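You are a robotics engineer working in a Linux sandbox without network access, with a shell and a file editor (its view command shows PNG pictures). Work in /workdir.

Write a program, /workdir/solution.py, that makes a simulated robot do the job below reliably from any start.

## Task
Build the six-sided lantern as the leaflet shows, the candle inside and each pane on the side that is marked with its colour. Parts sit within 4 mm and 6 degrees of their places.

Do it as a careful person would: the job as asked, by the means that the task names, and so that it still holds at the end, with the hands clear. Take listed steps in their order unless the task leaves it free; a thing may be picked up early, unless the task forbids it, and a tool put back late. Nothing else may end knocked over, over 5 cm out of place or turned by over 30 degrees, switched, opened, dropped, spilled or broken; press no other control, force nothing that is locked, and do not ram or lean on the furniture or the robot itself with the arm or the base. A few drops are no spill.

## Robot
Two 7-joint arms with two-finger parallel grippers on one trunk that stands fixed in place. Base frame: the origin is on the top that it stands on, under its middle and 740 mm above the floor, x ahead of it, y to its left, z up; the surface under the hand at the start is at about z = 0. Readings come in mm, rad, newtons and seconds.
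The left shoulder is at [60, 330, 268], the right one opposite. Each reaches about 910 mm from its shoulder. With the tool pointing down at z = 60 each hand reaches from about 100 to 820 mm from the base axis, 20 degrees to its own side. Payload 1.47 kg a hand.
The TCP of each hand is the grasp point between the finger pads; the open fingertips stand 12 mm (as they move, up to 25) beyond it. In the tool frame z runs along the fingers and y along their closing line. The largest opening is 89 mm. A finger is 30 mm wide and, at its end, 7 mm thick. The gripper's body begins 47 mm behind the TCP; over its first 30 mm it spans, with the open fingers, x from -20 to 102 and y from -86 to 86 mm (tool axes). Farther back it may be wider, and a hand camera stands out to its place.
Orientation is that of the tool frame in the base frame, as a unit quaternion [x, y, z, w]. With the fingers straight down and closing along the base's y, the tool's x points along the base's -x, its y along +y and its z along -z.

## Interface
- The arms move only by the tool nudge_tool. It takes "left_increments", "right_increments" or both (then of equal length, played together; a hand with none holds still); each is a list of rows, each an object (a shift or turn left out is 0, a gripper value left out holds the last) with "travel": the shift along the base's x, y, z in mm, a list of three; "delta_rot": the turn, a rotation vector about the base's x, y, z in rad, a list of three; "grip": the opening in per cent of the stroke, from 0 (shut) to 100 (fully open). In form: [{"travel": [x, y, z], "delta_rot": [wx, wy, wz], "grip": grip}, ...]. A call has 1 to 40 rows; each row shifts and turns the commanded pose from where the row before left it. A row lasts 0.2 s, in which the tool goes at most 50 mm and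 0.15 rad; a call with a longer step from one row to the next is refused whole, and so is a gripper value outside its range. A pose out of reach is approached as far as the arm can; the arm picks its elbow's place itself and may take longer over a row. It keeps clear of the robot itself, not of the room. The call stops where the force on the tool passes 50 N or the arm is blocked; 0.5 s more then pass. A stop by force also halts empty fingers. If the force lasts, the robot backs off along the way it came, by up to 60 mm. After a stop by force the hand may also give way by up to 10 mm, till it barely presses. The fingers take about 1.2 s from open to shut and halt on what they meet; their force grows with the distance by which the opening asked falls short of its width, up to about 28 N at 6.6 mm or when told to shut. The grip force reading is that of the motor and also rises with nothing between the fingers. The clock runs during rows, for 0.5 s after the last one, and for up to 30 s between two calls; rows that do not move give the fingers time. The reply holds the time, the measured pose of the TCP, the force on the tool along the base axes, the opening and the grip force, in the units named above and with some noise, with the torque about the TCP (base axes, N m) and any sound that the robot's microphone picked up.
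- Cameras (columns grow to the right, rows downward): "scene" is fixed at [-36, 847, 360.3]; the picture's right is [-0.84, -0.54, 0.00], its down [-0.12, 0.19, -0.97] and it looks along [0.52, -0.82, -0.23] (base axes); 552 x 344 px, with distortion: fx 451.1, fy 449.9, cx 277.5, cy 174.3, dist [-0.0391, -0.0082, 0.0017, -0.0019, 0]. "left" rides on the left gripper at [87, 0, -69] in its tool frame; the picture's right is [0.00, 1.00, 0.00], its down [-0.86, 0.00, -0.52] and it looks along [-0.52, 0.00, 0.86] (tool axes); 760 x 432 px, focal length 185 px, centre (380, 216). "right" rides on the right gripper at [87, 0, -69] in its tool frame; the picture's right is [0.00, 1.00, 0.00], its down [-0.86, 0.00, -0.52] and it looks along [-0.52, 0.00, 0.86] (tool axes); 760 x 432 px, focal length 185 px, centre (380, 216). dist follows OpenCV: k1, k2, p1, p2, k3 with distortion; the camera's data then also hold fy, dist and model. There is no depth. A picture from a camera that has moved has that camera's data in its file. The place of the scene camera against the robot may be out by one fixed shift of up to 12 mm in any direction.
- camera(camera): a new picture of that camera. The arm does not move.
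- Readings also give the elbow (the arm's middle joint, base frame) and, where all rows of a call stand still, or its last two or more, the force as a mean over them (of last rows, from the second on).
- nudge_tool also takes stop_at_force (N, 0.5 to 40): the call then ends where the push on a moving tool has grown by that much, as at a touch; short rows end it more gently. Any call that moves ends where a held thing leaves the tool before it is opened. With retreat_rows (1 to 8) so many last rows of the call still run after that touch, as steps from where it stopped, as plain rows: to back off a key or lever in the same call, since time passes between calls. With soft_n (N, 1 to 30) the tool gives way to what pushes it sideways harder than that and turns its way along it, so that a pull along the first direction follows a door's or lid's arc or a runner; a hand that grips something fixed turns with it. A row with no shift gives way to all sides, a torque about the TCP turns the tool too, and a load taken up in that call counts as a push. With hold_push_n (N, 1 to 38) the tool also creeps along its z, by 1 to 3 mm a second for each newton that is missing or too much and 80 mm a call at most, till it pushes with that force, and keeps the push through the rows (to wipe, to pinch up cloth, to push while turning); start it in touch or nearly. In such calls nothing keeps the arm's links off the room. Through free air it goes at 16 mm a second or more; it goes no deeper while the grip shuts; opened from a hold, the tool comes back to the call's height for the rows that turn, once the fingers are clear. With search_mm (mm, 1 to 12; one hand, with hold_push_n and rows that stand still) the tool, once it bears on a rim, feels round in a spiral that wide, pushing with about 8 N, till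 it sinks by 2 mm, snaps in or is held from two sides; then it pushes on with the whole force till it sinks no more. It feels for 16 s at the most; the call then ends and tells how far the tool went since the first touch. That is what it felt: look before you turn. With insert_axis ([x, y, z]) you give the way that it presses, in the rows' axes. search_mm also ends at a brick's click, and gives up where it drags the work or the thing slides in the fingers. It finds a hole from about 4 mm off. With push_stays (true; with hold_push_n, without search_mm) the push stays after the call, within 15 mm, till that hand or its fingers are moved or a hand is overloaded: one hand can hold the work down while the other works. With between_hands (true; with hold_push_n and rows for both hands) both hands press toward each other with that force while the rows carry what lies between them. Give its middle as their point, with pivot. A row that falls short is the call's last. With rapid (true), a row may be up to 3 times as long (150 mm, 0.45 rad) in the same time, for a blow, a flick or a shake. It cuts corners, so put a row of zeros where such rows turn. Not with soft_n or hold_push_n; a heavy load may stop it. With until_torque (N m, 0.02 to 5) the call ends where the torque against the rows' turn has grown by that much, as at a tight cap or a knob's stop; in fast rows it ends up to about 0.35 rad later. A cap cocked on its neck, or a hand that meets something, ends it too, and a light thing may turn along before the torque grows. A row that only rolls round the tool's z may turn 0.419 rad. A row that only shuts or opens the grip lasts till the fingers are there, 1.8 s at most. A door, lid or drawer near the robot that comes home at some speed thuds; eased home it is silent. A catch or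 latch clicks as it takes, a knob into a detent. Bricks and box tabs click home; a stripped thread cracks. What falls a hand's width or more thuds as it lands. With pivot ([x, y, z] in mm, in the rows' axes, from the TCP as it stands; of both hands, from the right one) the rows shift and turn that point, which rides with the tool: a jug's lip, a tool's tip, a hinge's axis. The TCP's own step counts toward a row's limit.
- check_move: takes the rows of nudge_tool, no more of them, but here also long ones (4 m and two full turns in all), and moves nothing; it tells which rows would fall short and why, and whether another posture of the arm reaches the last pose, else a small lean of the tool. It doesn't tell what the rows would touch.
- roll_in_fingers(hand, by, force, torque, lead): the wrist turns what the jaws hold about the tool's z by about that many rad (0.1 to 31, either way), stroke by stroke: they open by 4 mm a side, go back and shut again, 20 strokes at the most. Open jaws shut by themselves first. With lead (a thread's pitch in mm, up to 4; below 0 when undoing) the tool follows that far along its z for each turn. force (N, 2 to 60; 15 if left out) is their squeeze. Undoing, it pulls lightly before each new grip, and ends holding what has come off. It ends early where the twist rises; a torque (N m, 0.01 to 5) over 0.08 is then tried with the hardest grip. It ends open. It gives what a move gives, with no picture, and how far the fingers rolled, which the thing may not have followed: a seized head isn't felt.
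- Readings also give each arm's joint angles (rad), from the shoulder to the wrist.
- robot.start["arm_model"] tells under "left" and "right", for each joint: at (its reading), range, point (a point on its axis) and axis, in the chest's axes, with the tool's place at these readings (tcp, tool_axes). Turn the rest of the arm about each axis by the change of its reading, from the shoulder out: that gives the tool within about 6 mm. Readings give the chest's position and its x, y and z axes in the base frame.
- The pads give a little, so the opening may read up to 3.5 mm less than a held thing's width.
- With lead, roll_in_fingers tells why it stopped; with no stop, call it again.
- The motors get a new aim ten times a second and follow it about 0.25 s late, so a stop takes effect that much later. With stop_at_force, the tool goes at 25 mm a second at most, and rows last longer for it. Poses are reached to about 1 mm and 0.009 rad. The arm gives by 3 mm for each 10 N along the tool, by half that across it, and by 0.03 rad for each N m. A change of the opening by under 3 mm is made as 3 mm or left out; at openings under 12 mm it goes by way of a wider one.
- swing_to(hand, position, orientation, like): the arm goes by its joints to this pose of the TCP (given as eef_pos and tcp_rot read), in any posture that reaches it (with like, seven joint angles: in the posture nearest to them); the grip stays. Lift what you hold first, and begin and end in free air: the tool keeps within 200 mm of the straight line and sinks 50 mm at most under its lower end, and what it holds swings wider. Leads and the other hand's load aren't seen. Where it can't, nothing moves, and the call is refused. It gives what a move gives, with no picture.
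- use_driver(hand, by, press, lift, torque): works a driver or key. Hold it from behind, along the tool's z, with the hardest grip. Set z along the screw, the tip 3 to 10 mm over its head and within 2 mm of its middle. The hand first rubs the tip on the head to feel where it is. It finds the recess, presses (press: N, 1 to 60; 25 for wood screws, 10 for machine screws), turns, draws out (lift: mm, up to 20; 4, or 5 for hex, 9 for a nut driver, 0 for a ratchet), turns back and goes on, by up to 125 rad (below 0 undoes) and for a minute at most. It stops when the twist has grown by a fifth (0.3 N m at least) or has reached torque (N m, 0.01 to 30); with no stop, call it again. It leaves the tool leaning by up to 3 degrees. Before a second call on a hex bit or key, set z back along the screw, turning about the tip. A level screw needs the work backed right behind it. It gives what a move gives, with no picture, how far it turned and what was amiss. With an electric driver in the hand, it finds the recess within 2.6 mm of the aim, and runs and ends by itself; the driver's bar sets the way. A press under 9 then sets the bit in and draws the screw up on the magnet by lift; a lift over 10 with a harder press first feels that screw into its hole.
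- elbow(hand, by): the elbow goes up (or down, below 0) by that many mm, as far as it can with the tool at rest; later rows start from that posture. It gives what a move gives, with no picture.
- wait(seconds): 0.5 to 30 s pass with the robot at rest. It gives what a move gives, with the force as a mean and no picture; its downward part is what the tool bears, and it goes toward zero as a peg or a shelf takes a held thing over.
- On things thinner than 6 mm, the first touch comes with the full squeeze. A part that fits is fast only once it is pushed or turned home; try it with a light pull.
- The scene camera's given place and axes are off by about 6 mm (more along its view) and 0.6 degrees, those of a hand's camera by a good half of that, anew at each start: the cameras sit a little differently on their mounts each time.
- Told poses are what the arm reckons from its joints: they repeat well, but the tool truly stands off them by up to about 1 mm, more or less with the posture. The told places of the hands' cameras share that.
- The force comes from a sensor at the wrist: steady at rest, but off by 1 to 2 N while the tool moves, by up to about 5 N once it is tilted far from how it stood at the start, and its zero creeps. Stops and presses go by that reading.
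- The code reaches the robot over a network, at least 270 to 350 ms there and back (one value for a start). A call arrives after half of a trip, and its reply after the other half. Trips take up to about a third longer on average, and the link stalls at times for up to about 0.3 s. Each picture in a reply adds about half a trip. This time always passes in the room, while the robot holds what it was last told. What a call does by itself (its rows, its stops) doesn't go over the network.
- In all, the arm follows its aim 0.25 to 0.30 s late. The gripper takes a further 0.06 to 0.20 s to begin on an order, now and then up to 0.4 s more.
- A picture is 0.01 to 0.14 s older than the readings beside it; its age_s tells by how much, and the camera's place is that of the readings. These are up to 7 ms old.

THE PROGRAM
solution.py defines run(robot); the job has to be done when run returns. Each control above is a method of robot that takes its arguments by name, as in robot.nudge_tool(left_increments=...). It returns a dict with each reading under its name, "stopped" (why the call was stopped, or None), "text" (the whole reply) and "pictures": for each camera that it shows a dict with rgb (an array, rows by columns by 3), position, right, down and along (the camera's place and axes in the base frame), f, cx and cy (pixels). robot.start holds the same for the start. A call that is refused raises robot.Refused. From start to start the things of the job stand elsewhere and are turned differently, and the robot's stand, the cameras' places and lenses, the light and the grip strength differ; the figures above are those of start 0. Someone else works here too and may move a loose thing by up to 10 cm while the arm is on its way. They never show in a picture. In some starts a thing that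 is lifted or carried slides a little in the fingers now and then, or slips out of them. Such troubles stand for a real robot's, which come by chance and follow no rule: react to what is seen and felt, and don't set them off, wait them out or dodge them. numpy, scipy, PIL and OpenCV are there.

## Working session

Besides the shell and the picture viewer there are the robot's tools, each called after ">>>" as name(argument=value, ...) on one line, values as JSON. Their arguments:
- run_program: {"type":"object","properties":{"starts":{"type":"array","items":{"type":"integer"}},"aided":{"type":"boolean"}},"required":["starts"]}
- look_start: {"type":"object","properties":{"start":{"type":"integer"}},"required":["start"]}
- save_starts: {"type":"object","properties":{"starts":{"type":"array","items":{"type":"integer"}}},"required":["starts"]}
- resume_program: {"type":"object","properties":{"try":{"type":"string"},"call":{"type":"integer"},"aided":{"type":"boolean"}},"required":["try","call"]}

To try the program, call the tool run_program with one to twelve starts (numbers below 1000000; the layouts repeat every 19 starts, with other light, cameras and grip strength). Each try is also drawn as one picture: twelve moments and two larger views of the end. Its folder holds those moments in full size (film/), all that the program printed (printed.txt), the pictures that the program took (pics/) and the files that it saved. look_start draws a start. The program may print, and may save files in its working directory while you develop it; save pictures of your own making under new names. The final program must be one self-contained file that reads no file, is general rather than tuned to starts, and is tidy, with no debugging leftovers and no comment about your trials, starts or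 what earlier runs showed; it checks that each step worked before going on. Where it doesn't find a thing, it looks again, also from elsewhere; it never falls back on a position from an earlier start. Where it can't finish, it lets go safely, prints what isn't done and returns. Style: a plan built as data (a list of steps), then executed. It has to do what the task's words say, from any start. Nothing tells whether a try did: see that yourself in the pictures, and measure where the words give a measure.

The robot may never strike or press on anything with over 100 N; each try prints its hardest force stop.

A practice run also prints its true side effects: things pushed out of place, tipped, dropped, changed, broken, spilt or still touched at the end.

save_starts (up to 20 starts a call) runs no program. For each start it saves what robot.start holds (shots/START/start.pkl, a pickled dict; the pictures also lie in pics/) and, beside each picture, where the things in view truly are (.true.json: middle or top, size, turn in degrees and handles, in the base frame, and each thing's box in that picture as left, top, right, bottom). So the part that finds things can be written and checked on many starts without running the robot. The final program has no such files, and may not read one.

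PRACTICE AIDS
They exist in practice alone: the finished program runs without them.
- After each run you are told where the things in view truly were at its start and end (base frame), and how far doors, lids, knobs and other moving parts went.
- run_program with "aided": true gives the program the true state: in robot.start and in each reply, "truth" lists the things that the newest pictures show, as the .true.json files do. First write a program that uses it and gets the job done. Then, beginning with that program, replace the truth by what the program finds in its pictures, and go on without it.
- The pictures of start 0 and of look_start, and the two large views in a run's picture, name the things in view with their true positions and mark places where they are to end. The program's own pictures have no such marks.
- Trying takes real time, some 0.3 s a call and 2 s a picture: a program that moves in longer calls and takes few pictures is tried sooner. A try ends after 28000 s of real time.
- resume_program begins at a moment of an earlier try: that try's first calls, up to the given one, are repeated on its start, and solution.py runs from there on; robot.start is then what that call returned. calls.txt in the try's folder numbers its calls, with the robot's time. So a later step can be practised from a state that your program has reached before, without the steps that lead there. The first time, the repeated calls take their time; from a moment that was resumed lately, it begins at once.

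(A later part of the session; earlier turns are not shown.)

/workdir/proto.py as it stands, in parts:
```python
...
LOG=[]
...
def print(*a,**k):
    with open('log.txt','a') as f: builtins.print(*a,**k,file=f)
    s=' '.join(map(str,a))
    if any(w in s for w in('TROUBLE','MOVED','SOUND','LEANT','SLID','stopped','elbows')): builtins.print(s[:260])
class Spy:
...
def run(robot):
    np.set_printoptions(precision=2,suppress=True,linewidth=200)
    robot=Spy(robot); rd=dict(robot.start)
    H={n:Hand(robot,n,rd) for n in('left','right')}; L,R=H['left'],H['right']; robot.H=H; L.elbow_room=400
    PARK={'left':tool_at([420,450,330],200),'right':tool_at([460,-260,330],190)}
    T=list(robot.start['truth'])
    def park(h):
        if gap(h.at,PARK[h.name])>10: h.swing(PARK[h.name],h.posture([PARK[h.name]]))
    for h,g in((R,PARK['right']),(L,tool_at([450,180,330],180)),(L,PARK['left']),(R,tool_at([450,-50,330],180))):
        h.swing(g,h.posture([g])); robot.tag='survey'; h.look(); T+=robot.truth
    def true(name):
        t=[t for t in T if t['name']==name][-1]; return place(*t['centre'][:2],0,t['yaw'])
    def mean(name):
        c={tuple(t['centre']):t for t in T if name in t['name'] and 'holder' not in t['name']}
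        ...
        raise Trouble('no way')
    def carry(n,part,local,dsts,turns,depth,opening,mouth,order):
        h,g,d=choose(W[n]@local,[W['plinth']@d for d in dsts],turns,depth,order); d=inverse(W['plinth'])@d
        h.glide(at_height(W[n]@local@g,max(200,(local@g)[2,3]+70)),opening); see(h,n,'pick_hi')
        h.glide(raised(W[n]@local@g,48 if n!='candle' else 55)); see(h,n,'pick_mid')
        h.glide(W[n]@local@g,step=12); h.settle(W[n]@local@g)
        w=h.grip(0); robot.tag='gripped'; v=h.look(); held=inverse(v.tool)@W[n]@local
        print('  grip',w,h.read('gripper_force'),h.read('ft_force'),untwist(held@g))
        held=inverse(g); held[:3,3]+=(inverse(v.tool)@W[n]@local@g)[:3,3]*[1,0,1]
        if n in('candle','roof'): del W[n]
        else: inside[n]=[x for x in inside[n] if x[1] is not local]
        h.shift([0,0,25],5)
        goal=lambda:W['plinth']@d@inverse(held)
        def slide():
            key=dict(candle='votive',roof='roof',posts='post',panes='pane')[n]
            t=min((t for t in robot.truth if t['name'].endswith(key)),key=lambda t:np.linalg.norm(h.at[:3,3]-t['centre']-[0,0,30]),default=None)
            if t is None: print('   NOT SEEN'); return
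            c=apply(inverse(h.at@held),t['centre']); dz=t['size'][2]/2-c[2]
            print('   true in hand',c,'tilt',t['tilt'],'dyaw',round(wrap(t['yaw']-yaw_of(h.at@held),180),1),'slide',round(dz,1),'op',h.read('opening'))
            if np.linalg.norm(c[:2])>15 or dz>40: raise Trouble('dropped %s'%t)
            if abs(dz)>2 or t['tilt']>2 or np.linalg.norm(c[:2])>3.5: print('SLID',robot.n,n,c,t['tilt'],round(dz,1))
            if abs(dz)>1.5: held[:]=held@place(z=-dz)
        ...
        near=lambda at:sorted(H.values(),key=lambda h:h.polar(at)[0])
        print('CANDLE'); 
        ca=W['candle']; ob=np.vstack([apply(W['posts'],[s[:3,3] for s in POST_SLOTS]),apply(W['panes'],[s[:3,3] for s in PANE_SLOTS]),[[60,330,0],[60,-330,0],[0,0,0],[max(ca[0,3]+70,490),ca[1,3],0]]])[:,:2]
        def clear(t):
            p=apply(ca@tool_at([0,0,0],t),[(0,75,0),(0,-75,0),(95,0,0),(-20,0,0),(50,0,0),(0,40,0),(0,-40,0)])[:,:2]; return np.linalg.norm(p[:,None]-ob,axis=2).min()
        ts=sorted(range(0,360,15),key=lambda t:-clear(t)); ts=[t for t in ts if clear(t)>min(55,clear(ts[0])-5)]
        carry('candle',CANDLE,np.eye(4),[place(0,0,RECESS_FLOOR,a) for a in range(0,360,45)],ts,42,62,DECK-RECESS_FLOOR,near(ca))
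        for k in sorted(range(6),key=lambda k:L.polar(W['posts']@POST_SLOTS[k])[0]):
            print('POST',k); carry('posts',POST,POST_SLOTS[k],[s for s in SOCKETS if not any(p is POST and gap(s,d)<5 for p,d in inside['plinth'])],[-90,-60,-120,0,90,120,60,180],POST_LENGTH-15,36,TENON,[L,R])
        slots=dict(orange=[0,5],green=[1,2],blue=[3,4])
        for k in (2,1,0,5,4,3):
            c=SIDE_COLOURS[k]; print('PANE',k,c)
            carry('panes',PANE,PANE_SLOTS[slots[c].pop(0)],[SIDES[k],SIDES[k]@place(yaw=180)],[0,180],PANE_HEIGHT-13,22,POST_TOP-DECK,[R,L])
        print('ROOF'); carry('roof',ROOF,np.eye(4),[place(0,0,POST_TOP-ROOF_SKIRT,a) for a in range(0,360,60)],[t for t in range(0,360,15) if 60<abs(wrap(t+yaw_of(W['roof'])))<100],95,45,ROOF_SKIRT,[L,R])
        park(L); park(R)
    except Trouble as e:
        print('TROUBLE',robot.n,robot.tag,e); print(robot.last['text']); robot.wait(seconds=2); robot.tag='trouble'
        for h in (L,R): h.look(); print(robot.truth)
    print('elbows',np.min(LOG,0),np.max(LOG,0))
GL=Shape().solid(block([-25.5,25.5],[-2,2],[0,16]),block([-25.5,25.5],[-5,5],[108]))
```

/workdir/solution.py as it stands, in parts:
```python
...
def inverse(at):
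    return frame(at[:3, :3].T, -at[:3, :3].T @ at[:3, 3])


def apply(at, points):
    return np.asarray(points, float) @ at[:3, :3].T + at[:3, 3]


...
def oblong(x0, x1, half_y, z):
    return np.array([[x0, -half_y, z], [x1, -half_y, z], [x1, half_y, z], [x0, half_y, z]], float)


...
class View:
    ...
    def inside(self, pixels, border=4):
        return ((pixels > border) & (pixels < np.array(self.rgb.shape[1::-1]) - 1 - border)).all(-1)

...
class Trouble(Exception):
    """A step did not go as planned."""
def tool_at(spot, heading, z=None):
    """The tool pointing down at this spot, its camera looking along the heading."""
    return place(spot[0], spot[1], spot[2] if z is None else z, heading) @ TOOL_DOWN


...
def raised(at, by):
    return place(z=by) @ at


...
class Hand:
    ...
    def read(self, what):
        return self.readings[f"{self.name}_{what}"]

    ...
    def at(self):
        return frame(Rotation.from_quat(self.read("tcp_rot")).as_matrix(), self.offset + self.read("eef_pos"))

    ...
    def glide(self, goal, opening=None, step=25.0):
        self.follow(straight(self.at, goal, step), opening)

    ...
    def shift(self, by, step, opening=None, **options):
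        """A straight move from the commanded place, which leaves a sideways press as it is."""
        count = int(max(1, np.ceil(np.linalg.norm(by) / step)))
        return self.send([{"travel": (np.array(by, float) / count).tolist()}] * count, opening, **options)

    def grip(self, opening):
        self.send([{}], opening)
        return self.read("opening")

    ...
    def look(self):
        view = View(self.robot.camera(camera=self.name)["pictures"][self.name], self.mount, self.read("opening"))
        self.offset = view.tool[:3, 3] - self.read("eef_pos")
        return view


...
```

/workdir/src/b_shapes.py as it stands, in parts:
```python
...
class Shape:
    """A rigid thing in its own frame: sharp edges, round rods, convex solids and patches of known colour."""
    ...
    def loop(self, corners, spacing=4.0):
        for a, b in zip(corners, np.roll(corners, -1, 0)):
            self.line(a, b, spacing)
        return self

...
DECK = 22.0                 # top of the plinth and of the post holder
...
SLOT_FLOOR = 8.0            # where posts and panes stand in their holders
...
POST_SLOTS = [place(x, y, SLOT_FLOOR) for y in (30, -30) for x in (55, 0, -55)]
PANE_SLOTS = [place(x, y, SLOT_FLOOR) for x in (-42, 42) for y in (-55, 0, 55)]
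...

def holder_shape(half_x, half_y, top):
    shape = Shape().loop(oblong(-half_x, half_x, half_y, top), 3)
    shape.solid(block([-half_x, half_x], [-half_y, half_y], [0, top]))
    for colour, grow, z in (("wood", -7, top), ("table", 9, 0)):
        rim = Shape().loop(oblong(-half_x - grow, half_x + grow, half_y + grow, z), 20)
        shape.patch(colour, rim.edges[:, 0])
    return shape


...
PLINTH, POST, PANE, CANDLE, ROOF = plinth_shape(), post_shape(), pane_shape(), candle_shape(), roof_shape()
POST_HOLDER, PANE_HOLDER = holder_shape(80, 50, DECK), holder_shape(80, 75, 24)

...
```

View /workdir/v.png

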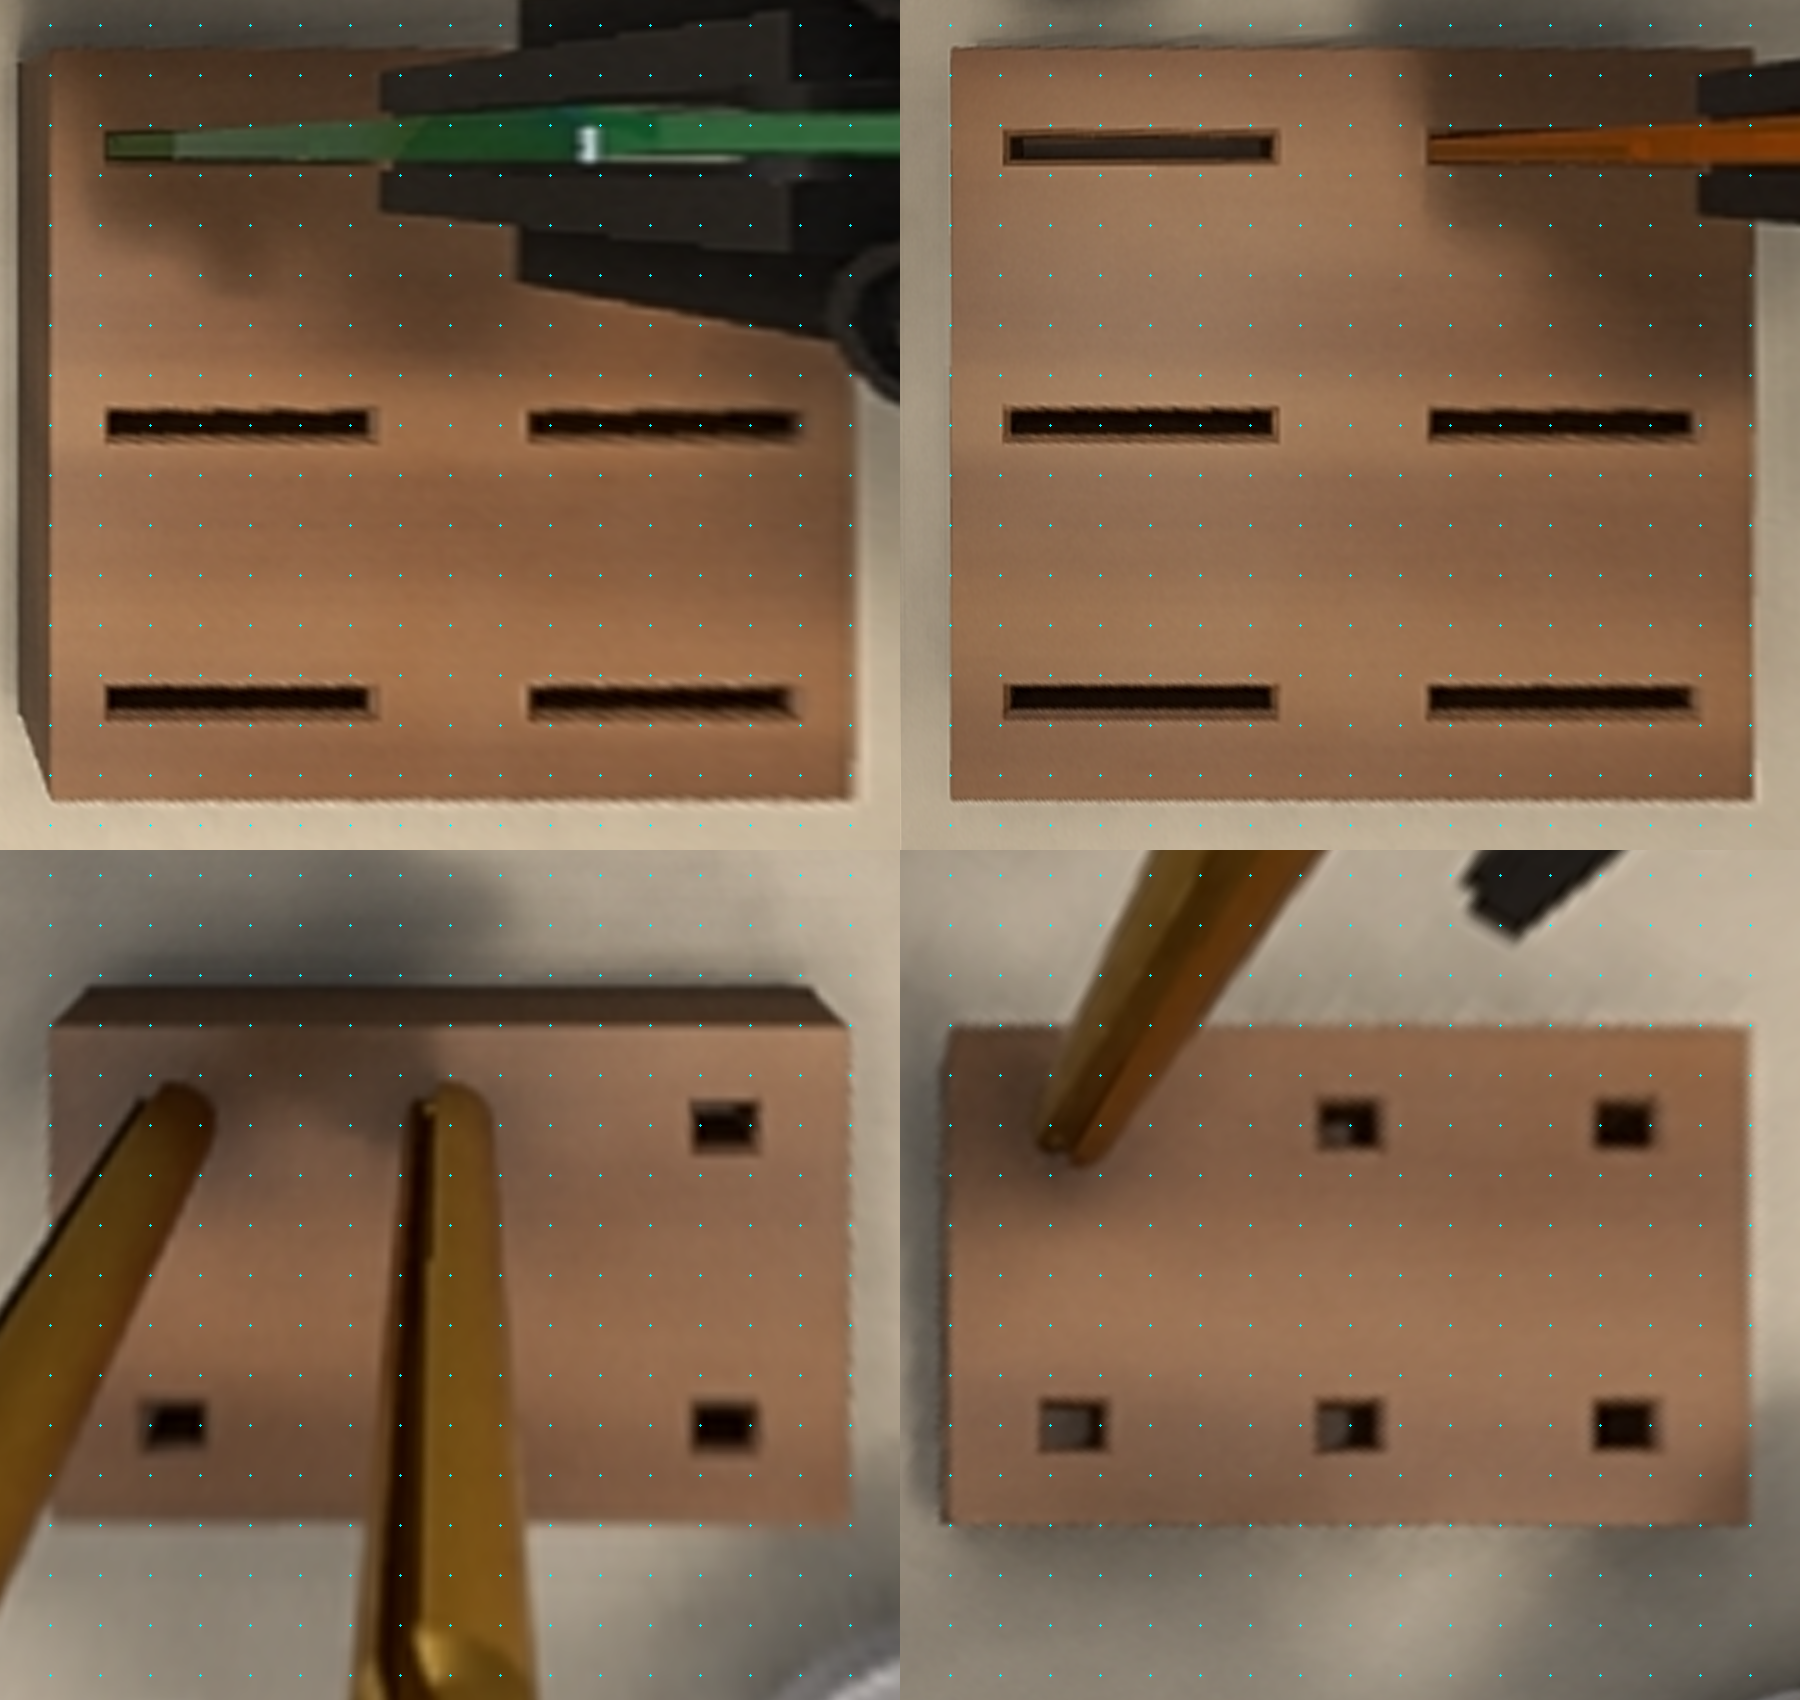

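```bash
cd /workdir && python - <<'E'
s=open('src/b_shapes.py').read()
s=s.replace('''def holder_shape(half_x, half_y, top):
    shape = Shape().loop(oblong(-half_x, half_x, half_y, top), 3)
''','''def holder_shape(half_x, half_y, top, slots, slot_x, slot_y):
    shape = Shape().loop(oblong(-half_x, half_x, half_y, top), 3).loop(oblong(-half_x, half_x, half_y, 0), 5)
    for slot in slots:
        shape.loop(apply(slot, oblong(-slot_x, slot_x, slot_y, top - SLOT_FLOOR)), 3)
''')
s=s.replace("POST_HOLDER, PANE_HOLDER = holder_shape(80, 50, DECK), holder_shape(80, 75, 24)","POST_HOLDER = holder_shape(80, 50, DECK, POST_SLOTS, 6.8, 5.3)\nPANE_HOLDER = holder_shape(80, 75, 24, PANE_SLOTS, 27, 3.2)")
open('src/b_shapes.py','w').write(s)
p=open('proto.py').read()
p=p.replace("""    def park(h):
""","""    def park(h):
        if 'plinth' in W: PARK['right']=tool_at([440,min(-260,W['plinth'][1,3]-350),330],185)
""").replace("    T=list(robot.start['truth'])","    T=list(robot.start['truth']); W={}")
p=p.replace("    def carry(n,","""    def carry(n,*a):
        for attempt in range(3):
            old=dict(W),list(inside[n])
            try: return carry1(n,*a)
            except Trouble as e:
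                if 'left the tool' not in str(e) and 'dropped' not in str(e): raise
                h=cur[0]; print('TROUBLE slip',n,robot.n,robot.tag,h.at[:3,3]); robot.wait(seconds=1); robot.tag='slipped'; h.grip(60); h.glide(raised(h.at,max(5,280-h.at[2,3]))); h.look()
                key=dict(candle='votive',roof='roof',posts='post',panes='pane')[n]; src=old[0][n]@a[1]
                c=[t for t in robot.truth if t['name'].endswith(key)]
                t=min(c,key=lambda t:np.hypot(*(src[:2,3]-t['centre'][:2]))-1000*(t['tilt']>8)); print('TROUBLE now',t,'from',src[:3,3])
                if t['tilt']>8 or (n in('posts','panes') and np.hypot(*(src[:2,3]-t['centre'][:2]))>6): raise
                W[n]=old[0][n]; inside[n]=old[1]
    cur=[None]
    def carry1(n,""")
p=p.replace("d=inverse(W['plinth'])@d\n","d=inverse(W['plinth'])@d; cur[0]=h\n")
p=p.replace("        h.shift([0,0,25],5)\n","        st=h.shift([0,0,25],5)\n        if st: raise Trouble(st)\n")
p=p.replace("POST_LENGTH-15,36","POST_LENGTH-17,36").replace("PANE_HEIGHT-13,22","PANE_HEIGHT-18,22")
p=p.replace("print(robot.last['text']);","builtins.print(robot.last['text'],file=open('last.txt','w'));")
p=p.replace("abs(dz)>2 or t['tilt']>2 or np.linalg.norm(c[:2])>3.5","abs(dz)>2 or t['tilt']>2 or np.linalg.norm(c[:2])>4")
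p=p.replace("    print('elbows',np.min(LOG,0),np.max(LOG,0))\n","")
open('proto.py','w').write(p)
E
cat src/[a-y]_*.py proto.py > solution.py; python -c "import solution"
```

```text
(no output)
```

>>> run_program(starts=[3,6,7,9,10,11,12,13,14,15,16,17], aided=true)

```text
start 3: the program ran to its end; ended at 270 s after 171 calls; force stops 0; side effects: hex post1 is still touched; picture: runs/015_start3/film.png
truly, at the start (base frame, mm): lantern plinth middle [429.0, -2.0, 11.0], turned 180.0 degrees; lantern post middle [156.0, 172.0, 70.0], turned -62.0 degrees; lantern post middle [182.0, 123.0, 70.0], turned -62.0 degrees; lantern post middle [207.0, 74.0, 70.0], turned -62.0 degrees; lantern post middle [209.0, 200.0, 70.0], turned -62.0 degrees; lantern post middle [235.0, 151.0, 70.0], turned -62.0 degrees; lantern post middle [260.0, 102.0, 70.0], turned -62.0 degrees; orange pane middle [359.0, -189.0, 62.0], turned -123.0 degrees; green pane middle [406.0, -219.0, 62.0], turned -123.0 degrees; blue pane middle [314.0, -260.0, 62.0], turned -123.0 degrees; orange pane middle [406.0, -319.0, 62.0], turned -123.0 degrees; green pane middle [449.0, -247.0, 62.0], turned -123.0 degrees; blue pane middle [360.0, -290.0, 62.0], turned -123.0 degrees; flameless votive middle [260.0, -4.0, 34.0], turned -114.0 degrees; lantern roof middle [457.0, 353.0, 51.0], turned -152.0 degrees; pane holder middle [381.0, -253.0, 12.0], turned -123.0 degrees
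truly, at the end (base frame, mm): lantern plinth middle [429.0, -2.0, 11.0], turned 180.0 degrees; lantern post middle [459.0, -54.0, 70.0], turned -60.0 degrees; lantern post middle [399.0, -53.0, 87.0], turned -116.0 degrees; lantern post middle [207.0, 74.0, 70.0], turned -62.0 degrees; lantern post middle [489.0, -3.0, 70.0], turned 0.0 degrees; lantern post middle [235.0, 151.0, 70.0], turned -62.0 degrees; lantern post middle [260.0, 102.0, 70.0], turned -62.0 degrees; orange pane middle [359.0, -189.0, 62.0], turned -123.0 degrees; green pane middle [406.0, -219.0, 62.0], turned -123.0 degrees; blue pane middle [314.0, -260.0, 62.0], turned -123.0 degrees; orange pane middle [406.0, -319.0, 62.0], turned -123.0 degrees; green pane middle [449.0, -247.0, 62.0], turned -123.0 degrees; blue pane middle [360.0, -290.0, 62.0], turned -123.0 degrees; flameless votive middle [430.0, -2.0, 42.0], turned -90.0 degrees; lantern roof middle [457.0, 353.0, 51.0], turned -152.0 degrees; pane holder middle [381.0, -253.0, 12.0], turned -123.0 degrees
SLID 127 posts [ 0.04 -0.82 37.25] 0 24.7
TROUBLE 168 stuck stuck

start 6: the program ran to its end; ended at 523 s after 300 calls; force stops 0; side effects: none; picture: runs/015_start6/film.png
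truly, at the start (base frame, mm): lantern plinth middle [409.0, -72.0, 11.0], turned 174.0 degrees; lantern post middle [284.0, 264.0, 70.0], turned -82.0 degrees; lantern post middle [293.0, 210.0, 70.0], turned -82.0 degrees; lantern post middle [301.0, 155.0, 70.0], turned -82.0 degrees; lantern post middle [344.0, 273.0, 70.0], turned -82.0 degrees; lantern post middle [352.0, 219.0, 70.0], turned -82.0 degrees; lantern post middle [360.0, 164.0, 70.0], turned -82.0 degrees; orange pane middle [265.0, -212.0, 62.0], turned -113.0 degrees; green pane middle [316.0, -233.0, 62.0], turned -113.0 degrees; blue pane middle [232.0, -289.0, 62.0], turned -113.0 degrees; orange pane middle [333.0, -332.0, 62.0], turned -113.0 degrees; green pane middle [363.0, -254.0, 62.0], turned -113.0 degrees; blue pane middle [283.0, -311.0, 62.0], turned -113.0 degrees; flameless votive middle [118.0, 237.0, 34.0], turned 164.0 degrees; lantern roof middle [567.0, 306.0, 51.0], turned -74.0 degrees; pane holder middle [297.0, -271.0, 12.0], turned -113.0 degrees
truly, at the end (base frame, mm): lantern plinth middle [409.0, -72.0, 11.0], turned 174.0 degrees; lantern post middle [373.0, -120.0, 70.0], turned -126.0 degrees; lantern post middle [349.0, -65.0, 70.0], turned 174.0 degrees; lantern post middle [468.0, -78.0, 70.0], turned -7.0 degrees; lantern post middle [433.0, -127.0, 70.0], turned -66.0 degrees; lantern post middle [384.0, -17.0, 70.0], turned 113.0 degrees; lantern post middle [444.0, -23.0, 70.0], turned 53.0 degrees; orange pane middle [362.0, -93.0, 76.0], turned -66.0 degrees; green pane middle [404.0, -123.0, 76.0], turned 174.0 degrees; blue pane middle [451.0, -102.0, 76.0], turned -125.0 degrees; orange pane middle [333.0, -332.0, 62.0], turned -113.0 degrees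; green pane middle [363.0, -254.0, 62.0], turned -113.0 degrees; blue pane middle [283.0, -311.0, 62.0], turned -113.0 degrees; flameless votive middle [409.0, -72.0, 42.0], turned 175.0 degrees; lantern roof middle [567.0, 306.0, 51.0], turned -74.0 degrees; pane holder middle [297.0, -271.0, 12.0], turned -113.0 degrees
TROUBLE 297 after no way

start 7: the program ran to its end; ended at 462 s after 281 calls; force stops 0; side effects: none; picture: runs/015_start7/film.png
truly, at the start (base frame, mm): lantern plinth middle [416.0, -73.0, 11.0], turned 37.0 degrees; lantern post middle [302.0, 247.0, 70.0], turned -107.0 degrees; lantern post middle [286.0, 195.0, 70.0], turned -107.0 degrees; lantern post middle [270.0, 142.0, 70.0], turned -107.0 degrees; lantern post middle [359.0, 230.0, 70.0], turned -107.0 degrees; lantern post middle [343.0, 177.0, 70.0], turned -107.0 degrees; lantern post middle [327.0, 125.0, 70.0], turned -107.0 degrees; orange pane middle [321.0, -291.0, 62.0], turned -62.0 degrees; green pane middle [370.0, -265.0, 62.0], turned -62.0 degrees; blue pane middle [361.0, -365.0, 62.0], turned -62.0 degrees; orange pane middle [458.0, -312.0, 62.0], turned -62.0 degrees; green pane middle [415.0, -240.0, 62.0], turned -62.0 degrees; blue pane middle [410.0, -338.0, 62.0], turned -62.0 degrees; flameless votive middle [249.0, 34.0, 34.0], turned 75.0 degrees; lantern roof middle [508.0, 258.0, 51.0], turned 140.0 degrees; post holder middle [315.0, 186.0, 11.0], turned -107.0 degrees
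truly, at the end (base frame, mm): lantern plinth middle [416.0, -73.0, 11.0], turned 37.0 degrees; lantern post middle [368.0, -109.0, 70.0], turned -142.0 degrees; lantern post middle [423.0, -133.0, 70.0], turned -82.0 degrees; lantern post middle [360.0, -50.0, 70.0], turned 157.0 degrees; lantern post middle [471.0, -96.0, 70.0], turned -22.0 degrees; lantern post middle [463.0, -37.0, 70.0], turned 37.0 degrees; lantern post middle [408.0, -14.0, 70.0], turned 96.0 degrees; orange pane middle [321.0, -291.0, 62.0], turned -62.0 degrees; green pane middle [377.0, -273.0, 66.0], turned -63.0 degrees; blue pane middle [364.0, -79.0, 76.0], turned 98.0 degrees; orange pane middle [458.0, -312.0, 62.0], turned -62.0 degrees; green pane middle [414.0, -240.0, 62.0], turned -62.0 degrees; blue pane middle [410.0, -338.0, 62.0], turned -61.0 degrees; flameless votive middle [415.0, -74.0, 42.0], turned 83.0 degrees; lantern roof middle [508.0, 258.0, 51.0], turned 140.0 degrees; pane holder middle [388.0, -302.0, 12.0], turned -62.0 degrees
SLID 248 panes [ 0.19 -0.58 47.19] 0 6.8
   [274] stopped stopped in row 5 (right hand): the held thing left the tool; the commanded pose is now the
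TROUBLE slip panes 274 gripped [ 366.09 -263.46  275.44]
TROUBLE now {'name': 'green pane', 'centre': [377.0, -273.0, 66.0], 'size': [51.0, 4.0, 108.0], 'yaw': -63.0, 'tilt': 15, 'foot_top_z': [7.0, 125.0]} from [ 366.04 -263.42    8.  ]
TROUBLE 278 slipped the right arm did not get there (stopped in row 5 (right hand): the held thing left the tool; the commanded pose is now the measured one)

start 9: the program ran to its end; ended at 698 s after 415 calls; force stops 0; side effects: none; picture: runs/015_start9/film.png
truly, at the start (base frame, mm): lantern plinth middle [408.0, 76.0, 11.0], turned -164.0 degrees; lantern post middle [197.0, 290.0, 70.0], turned -88.0 degrees; lantern post middle [199.0, 235.0, 70.0], turned -88.0 degrees; lantern post middle [201.0, 180.0, 70.0], turned -88.0 degrees; lantern post middle [256.0, 292.0, 70.0], turned -88.0 degrees; lantern post middle [259.0, 238.0, 70.0], turned -88.0 degrees; lantern post middle [261.0, 183.0, 70.0], turned -88.0 degrees; orange pane middle [312.0, -177.0, 62.0], turned -78.0 degrees; green pane middle [366.0, -165.0, 62.0], turned -78.0 degrees; blue pane middle [330.0, -259.0, 62.0], turned -78.0 degrees; orange pane middle [438.0, -236.0, 62.0], turned -78.0 degrees; green pane middle [416.0, -154.0, 62.0], turned -78.0 degrees; blue pane middle [384.0, -247.0, 62.0], turned -78.0 degrees; flameless votive middle [307.0, -58.0, 34.0], turned 55.0 degrees; lantern roof middle [457.0, 312.0, 51.0], turned -81.0 degrees; leaflet middle [654.0, 9.0, 133.0], turned -91.0 degrees
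truly, at the end (base frame, mm): lantern plinth middle [408.0, 76.0, 11.0], turned -164.0 degrees; lantern post middle [393.0, 17.0, 70.0], turned -104.0 degrees; lantern post middle [350.0, 59.0, 70.0], turned -164.0 degrees; lantern post middle [466.0, 92.0, 70.0], turned 16.0 degrees; lantern post middle [451.0, 34.0, 70.0], turned -44.0 degrees; lantern post middle [364.0, 117.0, 70.0], turned 136.0 degrees; lantern post middle [422.0, 134.0, 70.0], turned 77.0 degrees; orange pane middle [372.0, 39.0, 76.0], turned -44.0 degrees; green pane middle [423.0, 26.0, 76.0], turned -164.0 degrees; blue pane middle [458.0, 63.0, 76.0], turned -103.0 degrees; green pane middle [393.0, 125.0, 76.0], turned -165.0 degrees; blue pane middle [357.0, 88.0, 76.0], turned -104.0 degrees; lantern roof middle [408.0, 76.0, 173.0], turned -104.0 degrees; pane holder middle [373.0, -207.0, 12.0], turned -78.0 degrees; post holder middle [229.0, 236.0, 11.0], turned -88.0 degrees; leaflet middle [654.0, 9.0, 133.0], turned -91.0 degrees
SLID 231 panes [-1.17 -1.36 43.6 ] 0 10.4
SLID 261 panes [ 0.29 -1.93 50.35] 1 3.7

start 10: the program ran to its end; ended at 317 s after 200 calls; force stops 0; side effects: hex post4 is still touched; picture: runs/015_start10/film.png
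truly, at the start (base frame, mm): lantern plinth middle [368.0, 31.0, 11.0], turned -42.0 degrees; lantern post middle [194.0, 331.0, 70.0], turned -104.0 degrees; lantern post middle [180.0, 277.0, 70.0], turned -104.0 degrees; lantern post middle [167.0, 224.0, 70.0], turned -104.0 degrees; lantern post middle [252.0, 316.0, 70.0], turned -104.0 degrees; lantern post middle [238.0, 263.0, 70.0], turned -104.0 degrees; lantern post middle [225.0, 209.0, 70.0], turned -104.0 degrees; orange pane middle [242.0, -158.0, 62.0], turned -84.0 degrees; green pane middle [297.0, -153.0, 62.0], turned -84.0 degrees; blue pane middle [250.0, -242.0, 62.0], turned -84.0 degrees; orange pane middle [360.0, -231.0, 62.0], turned -84.0 degrees; green pane middle [348.0, -148.0, 62.0], turned -84.0 degrees; blue pane middle [305.0, -236.0, 62.0], turned -84.0 degrees; flameless votive middle [214.0, -41.0, 34.0], turned 155.0 degrees; lantern roof middle [415.0, 375.0, 51.0], turned -116.0 degrees; leaflet middle [625.0, -124.0, 133.0], turned -90.0 degrees
truly, at the end (base frame, mm): lantern plinth middle [368.0, 31.0, 11.0], turned -42.0 degrees; lantern post middle [311.0, 13.0, 70.0], turned -162.0 degrees; lantern post middle [355.0, -27.0, 70.0], turned -100.0 degrees; lantern post middle [412.0, -9.0, 70.0], turned -42.0 degrees; lantern post middle [252.0, 316.0, 70.0], turned -104.0 degrees; lantern post middle [323.0, 72.0, 87.0], turned 135.0 degrees; lantern post middle [225.0, 209.0, 70.0], turned -104.0 degrees; orange pane middle [242.0, -158.0, 62.0], turned -84.0 degrees; green pane middle [297.0, -153.0, 62.0], turned -84.0 degrees; blue pane middle [250.0, -242.0, 62.0], turned -84.0 degrees; orange pane middle [360.0, -231.0, 62.0], turned -84.0 degrees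; green pane middle [348.0, -148.0, 62.0], turned -84.0 degrees; blue pane middle [305.0, -236.0, 62.0], turned -84.0 degrees; flameless votive middle [368.0, 31.0, 42.0], turned 138.0 degrees; lantern roof middle [415.0, 375.0, 51.0], turned -116.0 degrees; post holder middle [209.0, 270.0, 11.0], turned -104.0 degrees
SLID 74 posts [-0.14 -1.4  59.32] 0 2.7
   [95] stopped stopped in row 4 (left hand): the held thing left the tool; the commanded pose is now the 
TROUBLE slip posts 95 gripped [194.92 330.38 261.92]
TROUBLE now {'name': 'lantern post', 'centre': [194.0, 330.0, 70.0], 'size': [18.0, 18.0, 124.0], 'yaw': -104.0, 'tilt': 0, 'foot_top_z': [8.0, 132.0]} from [195.38 330.68   8.  ]
SLID 167 posts [ 0.35  1.3  59.9 ] 1 2.1
TROUBLE 197 stuck stuck

start 11: the program ran to its end; ended at 720 s after 437 calls; force stops 0; side effects: none; picture: runs/015_start11/film.png
truly, at the start (base frame, mm): lantern plinth middle [206.0, -37.0, 11.0], turned 73.0 degrees; lantern post middle [289.0, 243.0, 70.0], turned -82.0 degrees; lantern post middle [297.0, 188.0, 70.0], turned -82.0 degrees; lantern post middle [305.0, 134.0, 70.0], turned -82.0 degrees; lantern post middle [348.0, 252.0, 70.0], turned -82.0 degrees; lantern post middle [356.0, 197.0, 70.0], turned -82.0 degrees; lantern post middle [364.0, 143.0, 70.0], turned -82.0 degrees; orange pane middle [269.0, -251.0, 62.0], turned -76.0 degrees; green pane middle [323.0, -238.0, 62.0], turned -76.0 degrees; blue pane middle [290.0, -332.0, 62.0], turned -76.0 degrees; orange pane middle [397.0, -305.0, 62.0], turned -76.0 degrees; green pane middle [373.0, -225.0, 62.0], turned -76.0 degrees; blue pane middle [343.0, -319.0, 62.0], turned -76.0 degrees; flameless votive middle [405.0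, 43.0, 34.0], turned -82.0 degrees; lantern roof middle [535.0, 220.0, 51.0], turned 3.0 degrees; post holder middle [326.0, 193.0, 11.0], turned -82.0 degrees
truly, at the end (base frame, mm): lantern plinth middle [206.0, -37.0, 11.0], turned 73.0 degrees; lantern post middle [189.0, -94.0, 70.0], turned -106.0 degrees; lantern post middle [147.0, -50.0, 70.0], turned -167.0 degrees; lantern post middle [247.0, -80.0, 70.0], turned -47.0 degrees; lantern post middle [165.0, 7.0, 70.0], turned 133.0 degrees; lantern post middle [264.0, -23.0, 70.0], turned 11.0 degrees; lantern post middle [223.0, 21.0, 70.0], turned 73.0 degrees; orange pane middle [194.0, 14.0, 76.0], turned 14.0 degrees; green pane middle [156.0, -21.0, 76.0], turned -107.0 degrees; orange pane middle [218.0, -87.0, 76.0], turned 13.0 degrees; green pane middle [255.0, -51.0, 76.0], turned -107.0 degrees; blue pane middle [244.0, 0.0, 76.0], turned 133.0 degrees; lantern roof middle [206.0, -36.0, 173.0], turned 73.0 degrees; leaflet middle [580.0, -199.0, 133.0], turned -95.0 degrees; pane holder middle [332.0, -279.0, 12.0], turned -76.0 degrees; post holder middle [326.0, 193.0, 11.0], turned -82.0 degrees

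start 12: the program ran to its end; ended at 215 s after 134 calls; force stops 0; side effects: hex post0 is still touched; picture: runs/015_start12/film.png
truly, at the start (base frame, mm): lantern plinth middle [347.0, 21.0, 11.0], turned -101.0 degrees; lantern post middle [222.0, 305.0, 70.0], turned -73.0 degrees; lantern post middle [239.0, 252.0, 70.0], turned -73.0 degrees; lantern post middle [255.0, 199.0, 70.0], turned -73.0 degrees; lantern post middle [280.0, 322.0, 70.0], turned -73.0 degrees; lantern post middle [296.0, 270.0, 70.0], turned -73.0 degrees; lantern post middle [312.0, 217.0, 70.0], turned -73.0 degrees; orange pane middle [264.0, -172.0, 62.0], turned -81.0 degrees; green pane middle [319.0, -163.0, 62.0], turned -81.0 degrees; blue pane middle [278.0, -255.0, 62.0], turned -81.0 degrees; orange pane middle [387.0, -237.0, 62.0], turned -81.0 degrees; green pane middle [369.0, -155.0, 62.0], turned -81.0 degrees; blue pane middle [332.0, -246.0, 62.0], turned -81.0 degrees; flameless votive middle [200.0, 47.0, 34.0], turned -19.0 degrees; lantern roof middle [593.0, 288.0, 51.0], turned -41.0 degrees; pane holder middle [324.0, -205.0, 12.0], turned -81.0 degrees
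truly, at the end (base frame, mm): lantern plinth middle [347.0, 21.0, 11.0], turned -101.0 degrees; lantern post middle [335.0, -37.0, 87.0], turned -98.0 degrees; lantern post middle [239.0, 252.0, 70.0], turned -73.0 degrees; lantern post middle [255.0, 199.0, 70.0], turned -73.0 degrees; lantern post middle [280.0, 322.0, 70.0], turned -73.0 degrees; lantern post middle [296.0, 270.0, 70.0], turned -73.0 degrees; lantern post middle [312.0, 217.0, 70.0], turned -73.0 degrees; orange pane middle [264.0, -172.0, 62.0], turned -81.0 degrees; green pane middle [319.0, -163.0, 62.0], turned -81.0 degrees; blue pane middle [278.0, -255.0, 62.0], turned -81.0 degrees; orange pane middle [387.0, -237.0, 62.0], turned -81.0 degrees; green pane middle [369.0, -155.0, 62.0], turned -81.0 degrees; blue pane middle [332.0, -246.0, 62.0], turned -81.0 degrees; flameless votive middle [347.0, 22.0, 42.0], turned -11.0 degrees; lantern roof middle [593.0, 288.0, 51.0], turned -41.0 degrees; pane holder middle [324.0, -205.0, 12.0], turned -81.0 degrees
TROUBLE 131 stuck stuck

start 13: the program ran to its end; ended at 676 s after 394 calls; force stops 0; side effects: none; picture: runs/015_start13/film.png
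truly, at the start (base frame, mm): lantern plinth middle [367.0, 56.0, 11.0], turned 112.0 degrees; lantern post middle [108.0, 210.0, 70.0], turned -77.0 degrees; lantern post middle [121.0, 157.0, 70.0], turned -77.0 degrees; lantern post middle [133.0, 103.0, 70.0], turned -77.0 degrees; lantern post middle [166.0, 224.0, 70.0], turned -77.0 degrees; lantern post middle [179.0, 171.0, 70.0], turned -77.0 degrees; lantern post middle [192.0, 117.0, 70.0], turned -77.0 degrees; orange pane middle [317.0, -120.0, 62.0], turned -100.0 degrees; green pane middle [371.0, -130.0, 62.0], turned -100.0 degrees; blue pane middle [302.0, -203.0, 62.0], turned -100.0 degrees; orange pane middle [410.0, -223.0, 62.0], turned -100.0 degrees; green pane middle [422.0, -139.0, 62.0], turned -100.0 degrees; blue pane middle [356.0, -213.0, 62.0], turned -100.0 degrees; flameless votive middle [215.0, -73.0, 34.0], turned 22.0 degrees; lantern roof middle [448.0, 380.0, 51.0], turned -110.0 degrees; pane holder middle [362.0, -171.0, 12.0], turned -100.0 degrees
truly, at the end (base frame, mm): lantern plinth middle [367.0, 56.0, 11.0], turned 112.0 degrees; lantern post middle [389.0, 0.0, 70.0], turned -68.0 degrees; lantern post middle [426.0, 48.0, 70.0], turned -8.0 degrees; lantern post middle [330.0, 9.0, 70.0], turned -130.0 degrees; lantern post middle [307.0, 65.0, 70.0], turned 172.0 degrees; lantern post middle [344.0, 112.0, 70.0], turned 112.0 degrees; orange pane middle [326.0, 89.0, 76.0], turned -128.0 degrees; green pane middle [319.0, 37.0, 76.0], turned -69.0 degrees; blue pane middle [359.0, 4.0, 76.0], turned 172.0 degrees; orange pane middle [407.0, 24.0, 76.0], turned -128.0 degrees; lantern roof middle [367.0, 56.0, 173.0], turned 112.0 degrees; pane holder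 middle [362.0, -171.0, 12.0], turned -100.0 degrees; leaflet middle [589.0, -16.0, 133.0], turned -87.0 degrees

start 14: the program ran to its end; ended at 733 s after 419 calls; force stops 0; side effects: none; picture: runs/015_start14/film.png
truly, at the start (base frame, mm): lantern plinth middle [260.0, -1.0, 11.0], turned 85.0 degrees; lantern post middle [280.0, 283.0, 70.0], turned -112.0 degrees; lantern post middle [259.0, 232.0, 70.0], turned -112.0 degrees; lantern post middle [239.0, 181.0, 70.0], turned -112.0 degrees; lantern post middle [336.0, 260.0, 70.0], turned -112.0 degrees; lantern post middle [315.0, 209.0, 70.0], turned -112.0 degrees; lantern post middle [294.0, 158.0, 70.0], turned -112.0 degrees; orange pane middle [279.0, -224.0, 62.0], turned -68.0 degrees; green pane middle [331.0, -203.0, 62.0], turned -68.0 degrees; blue pane middle [310.0, -302.0, 62.0], turned -68.0 degrees; orange pane middle [413.0, -261.0, 62.0], turned -68.0 degrees; green pane middle [378.0, -184.0, 62.0], turned -68.0 degrees; blue pane middle [362.0, -281.0, 62.0], turned -68.0 degrees; flameless votive middle [427.0, -94.0, 34.0], turned 175.0 degrees; lantern roof middle [532.0, 325.0, 51.0], turned 134.0 degrees; leaflet middle [582.0, -48.0, 133.0], turned -88.0 degrees
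truly, at the end (base frame, mm): lantern plinth middle [259.0, -1.0, 11.0], turned 85.0 degrees; lantern post middle [210.0, 34.0, 70.0], turned 146.0 degrees; lantern post middle [205.0, -26.0, 70.0], turned -154.0 degrees; lantern post middle [255.0, -60.0, 70.0], turned -94.0 degrees; lantern post middle [309.0, -34.0, 70.0], turned -35.0 degrees; lantern post middle [313.0, 25.0, 70.0], turned 25.0 degrees; green pane middle [207.0, 4.0, 76.0], turned -95.0 degrees; orange pane middle [282.0, -47.0, 76.0], turned 25.0 degrees; green pane middle [311.0, -5.0, 76.0], turned -95.0 degrees; lantern roof middle [260.0, -1.0, 173.0], turned -95.0 degrees; pane holder middle [344.0, -243.0, 12.0], turned -68.0 degrees; leaflet middle [582.0, -48.0, 133.0], turned -88.0 degrees; post holder middle [287.0, 220.0, 11.0], turned -112.0 degrees

start 15: the program ran to its end; ended at 208 s after 129 calls; force stops 0; side effects: hex post2 is still touched; picture: runs/015_start15/film.png
truly, at the start (base frame, mm): lantern plinth middle [200.0, -16.0, 11.0], turned -12.0 degrees; lantern post middle [306.0, 285.0, 70.0], turned -122.0 degrees; lantern post middle [277.0, 239.0, 70.0], turned -122.0 degrees; lantern post middle [248.0, 192.0, 70.0], turned -122.0 degrees; lantern post middle [357.0, 254.0, 70.0], turned -122.0 degrees; lantern post middle [328.0, 207.0, 70.0], turned -122.0 degrees; lantern post middle [299.0, 160.0, 70.0], turned -122.0 degrees; orange pane middle [223.0, -163.0, 62.0], turned -120.0 degrees; green pane middle [271.0, -190.0, 62.0], turned -120.0 degrees; blue pane middle [181.0, -236.0, 62.0], turned -120.0 degrees; orange pane middle [277.0, -291.0, 62.0], turned -120.0 degrees; green pane middle [315.0, -216.0, 62.0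], turned -120.0 degrees; blue pane middle [229.0, -263.0, 62.0], turned -120.0 degrees; flameless votive middle [389.0, 9.0, 34.0], turned 44.0 degrees; lantern roof middle [520.0, 326.0, 51.0], turned 45.0 degrees; leaflet middle [657.0, -35.0, 133.0], turned -88.0 degrees
truly, at the end (base frame, mm): lantern plinth middle [200.0, -16.0, 11.0], turned -12.0 degrees; lantern post middle [306.0, 285.0, 70.0], turned -122.0 degrees; lantern post middle [277.0, 239.0, 70.0], turned -122.0 degrees; lantern post middle [142.0, -3.0, 87.0], turned 176.0 degrees; lantern post middle [357.0, 254.0, 70.0], turned -122.0 degrees; lantern post middle [328.0, 207.0, 70.0], turned -122.0 degrees; lantern post middle [299.0, 160.0, 70.0], turned -122.0 degrees; orange pane middle [223.0, -163.0, 62.0], turned -120.0 degrees; green pane middle [271.0, -190.0, 62.0], turned -120.0 degrees; blue pane middle [181.0, -236.0, 62.0], turned -120.0 degrees; orange pane middle [277.0, -291.0, 62.0], turned -120.0 degrees; green pane middle [315.0, -216.0, 62.0], turned -120.0 degrees; blue pane middle [229.0, -263.0, 62.0], turned -120.0 degrees; flameless votive middle [201.0, -16.0, 42.0], turned 33.0 degrees; lantern roof middle [520.0, 326.0, 51.0], turned 45.0 degrees; pane holder middle [248.0, -226.0, 12.0], turned -120.0 degrees
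TROUBLE 126 stuck stuck

start 16: the program ran to its end; ended at 684 s after 417 calls; force stops 0; side effects: none; picture: runs/015_start16/film.png
truly, at the start (base frame, mm): lantern plinth middle [290.0, 22.0, 11.0], turned 19.0 degrees; lantern post middle [271.0, 306.0, 70.0], turned -105.0 degrees; lantern post middle [257.0, 253.0, 70.0], turned -105.0 degrees; lantern post middle [243.0, 200.0, 70.0], turned -105.0 degrees; lantern post middle [329.0, 291.0, 70.0], turned -105.0 degrees; lantern post middle [315.0, 237.0, 70.0], turned -105.0 degrees; lantern post middle [301.0, 184.0, 70.0], turned -105.0 degrees; orange pane middle [188.0, -142.0, 62.0], turned -114.0 degrees; green pane middle [238.0, -164.0, 62.0], turned -114.0 degrees; blue pane middle [154.0, -218.0, 62.0], turned -114.0 degrees; orange pane middle [254.0, -264.0, 62.0], turned -114.0 degrees; green pane middle [285.0, -186.0, 62.0], turned -114.0 degrees; blue pane middle [204.0, -241.0, 62.0], turned -114.0 degrees; flameless votive middle [459.0, 84.0, 34.0], turned 147.0 degrees; lantern roof middle [506.0, 301.0, 51.0], turned 92.0 degrees; post holder middle [286.0, 245.0, 11.0], turned -105.0 degrees
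truly, at the end (base frame, mm): lantern plinth middle [290.0, 22.0, 11.0], turned 19.0 degrees; lantern post middle [279.0, -37.0, 70.0], turned -102.0 degrees; lantern post middle [234.0, 2.0, 70.0], turned -161.0 degrees; lantern post middle [245.0, 61.0, 70.0], turned 139.0 degrees; lantern post middle [336.0, -18.0, 70.0], turned -40.0 degrees; lantern post middle [347.0, 41.0, 70.0], turned 19.0 degrees; blue pane middle [240.0, 32.0, 76.0], turned -101.0 degrees; orange pane middle [256.0, -18.0, 76.0], turned -40.0 degrees; green pane middle [308.0, -28.0, 76.0], turned -161.0 degrees; blue pane middle [341.0, 12.0, 76.0], turned -101.0 degrees; lantern roof middle [291.0, 22.0, 173.0], turned 79.0 degrees; post holder middle [286.0, 245.0, 11.0], turned -105.0 degrees; pane holder middle [219.0, -202.0, 12.0], turned -114.0 degrees; leaflet middle [629.0, -50.0, 133.0], turned -90.0 degrees

start 17: the program ran to its end; ended at 719 s after 430 calls; force stops 0; side effects: none; picture: runs/015_start17/film.png
truly, at the start (base frame, mm): lantern plinth middle [366.0, 42.0, 11.0], turned -26.0 degrees; lantern post middle [257.0, 358.0, 70.0], turned -103.0 degrees; lantern post middle [245.0, 304.0, 70.0], turned -103.0 degrees; lantern post middle [232.0, 250.0, 70.0], turned -103.0 degrees; lantern post middle [316.0, 344.0, 70.0], turned -103.0 degrees; lantern post middle [303.0, 290.0, 70.0], turned -103.0 degrees; lantern post middle [291.0, 237.0, 70.0], turned -103.0 degrees; orange pane middle [354.0, -127.0, 62.0], turned -93.0 degrees; green pane middle [408.0, -129.0, 62.0], turned -93.0 degrees; blue pane middle [350.0, -211.0, 62.0], turned -93.0 degrees; orange pane middle [460.0, -216.0, 62.0], turned -93.0 degrees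; green pane middle [460.0, -132.0, 62.0], turned -93.0 degrees; blue pane middle [405.0, -213.0, 62.0], turned -93.0 degrees; flameless votive middle [221.0, 164.0, 34.0], turned -90.0 degrees; lantern roof middle [493.0, 341.0, 51.0], turned -30.0 degrees; pane holder middle [405.0, -171.0, 12.0], turned -93.0 degrees
truly, at the end (base frame, mm): lantern plinth middle [367.0, 42.0, 11.0], turned -26.0 degrees; lantern post middle [313.0, 68.0, 70.0], turned 155.0 degrees; lantern post middle [317.0, 8.0, 70.0], turned -146.0 degrees; lantern post middle [370.0, -18.0, 70.0], turned -86.0 degrees; lantern post middle [362.0, 102.0, 70.0], turned 94.0 degrees; lantern post middle [420.0, 15.0, 70.0], turned -28.0 degrees; lantern post middle [416.0, 75.0, 70.0], turned 34.0 degrees; orange pane middle [419.0, 45.0, 76.0], turned -86.0 degrees; blue pane middle [337.0, 85.0, 76.0], turned -146.0 degrees; orange pane middle [315.0, 39.0, 76.0], turned -86.0 degrees; green pane middle [344.0, -5.0, 76.0], turned 154.0 degrees; blue pane middle [395.0, -1.0, 76.0], turned -146.0 degrees; lantern roof middle [367.0, 42.0, 173.0], turned 153.0 degrees; pane holder middle [404.0, -171.0, 12.0], turned -93.0 degrees; post holder middle [274.0, 297.0, 11.0], turned -103.0 degrees; leaflet middle [626.0, -17.0, 133.0], turned -88.0 degrees
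```

```bash
df -h /workdir | tail -1; du -sh /workdir/runs
```

```text
/dev/vda        252G  3.7G   78G   5% /
2.3G	/workdir/runs
```

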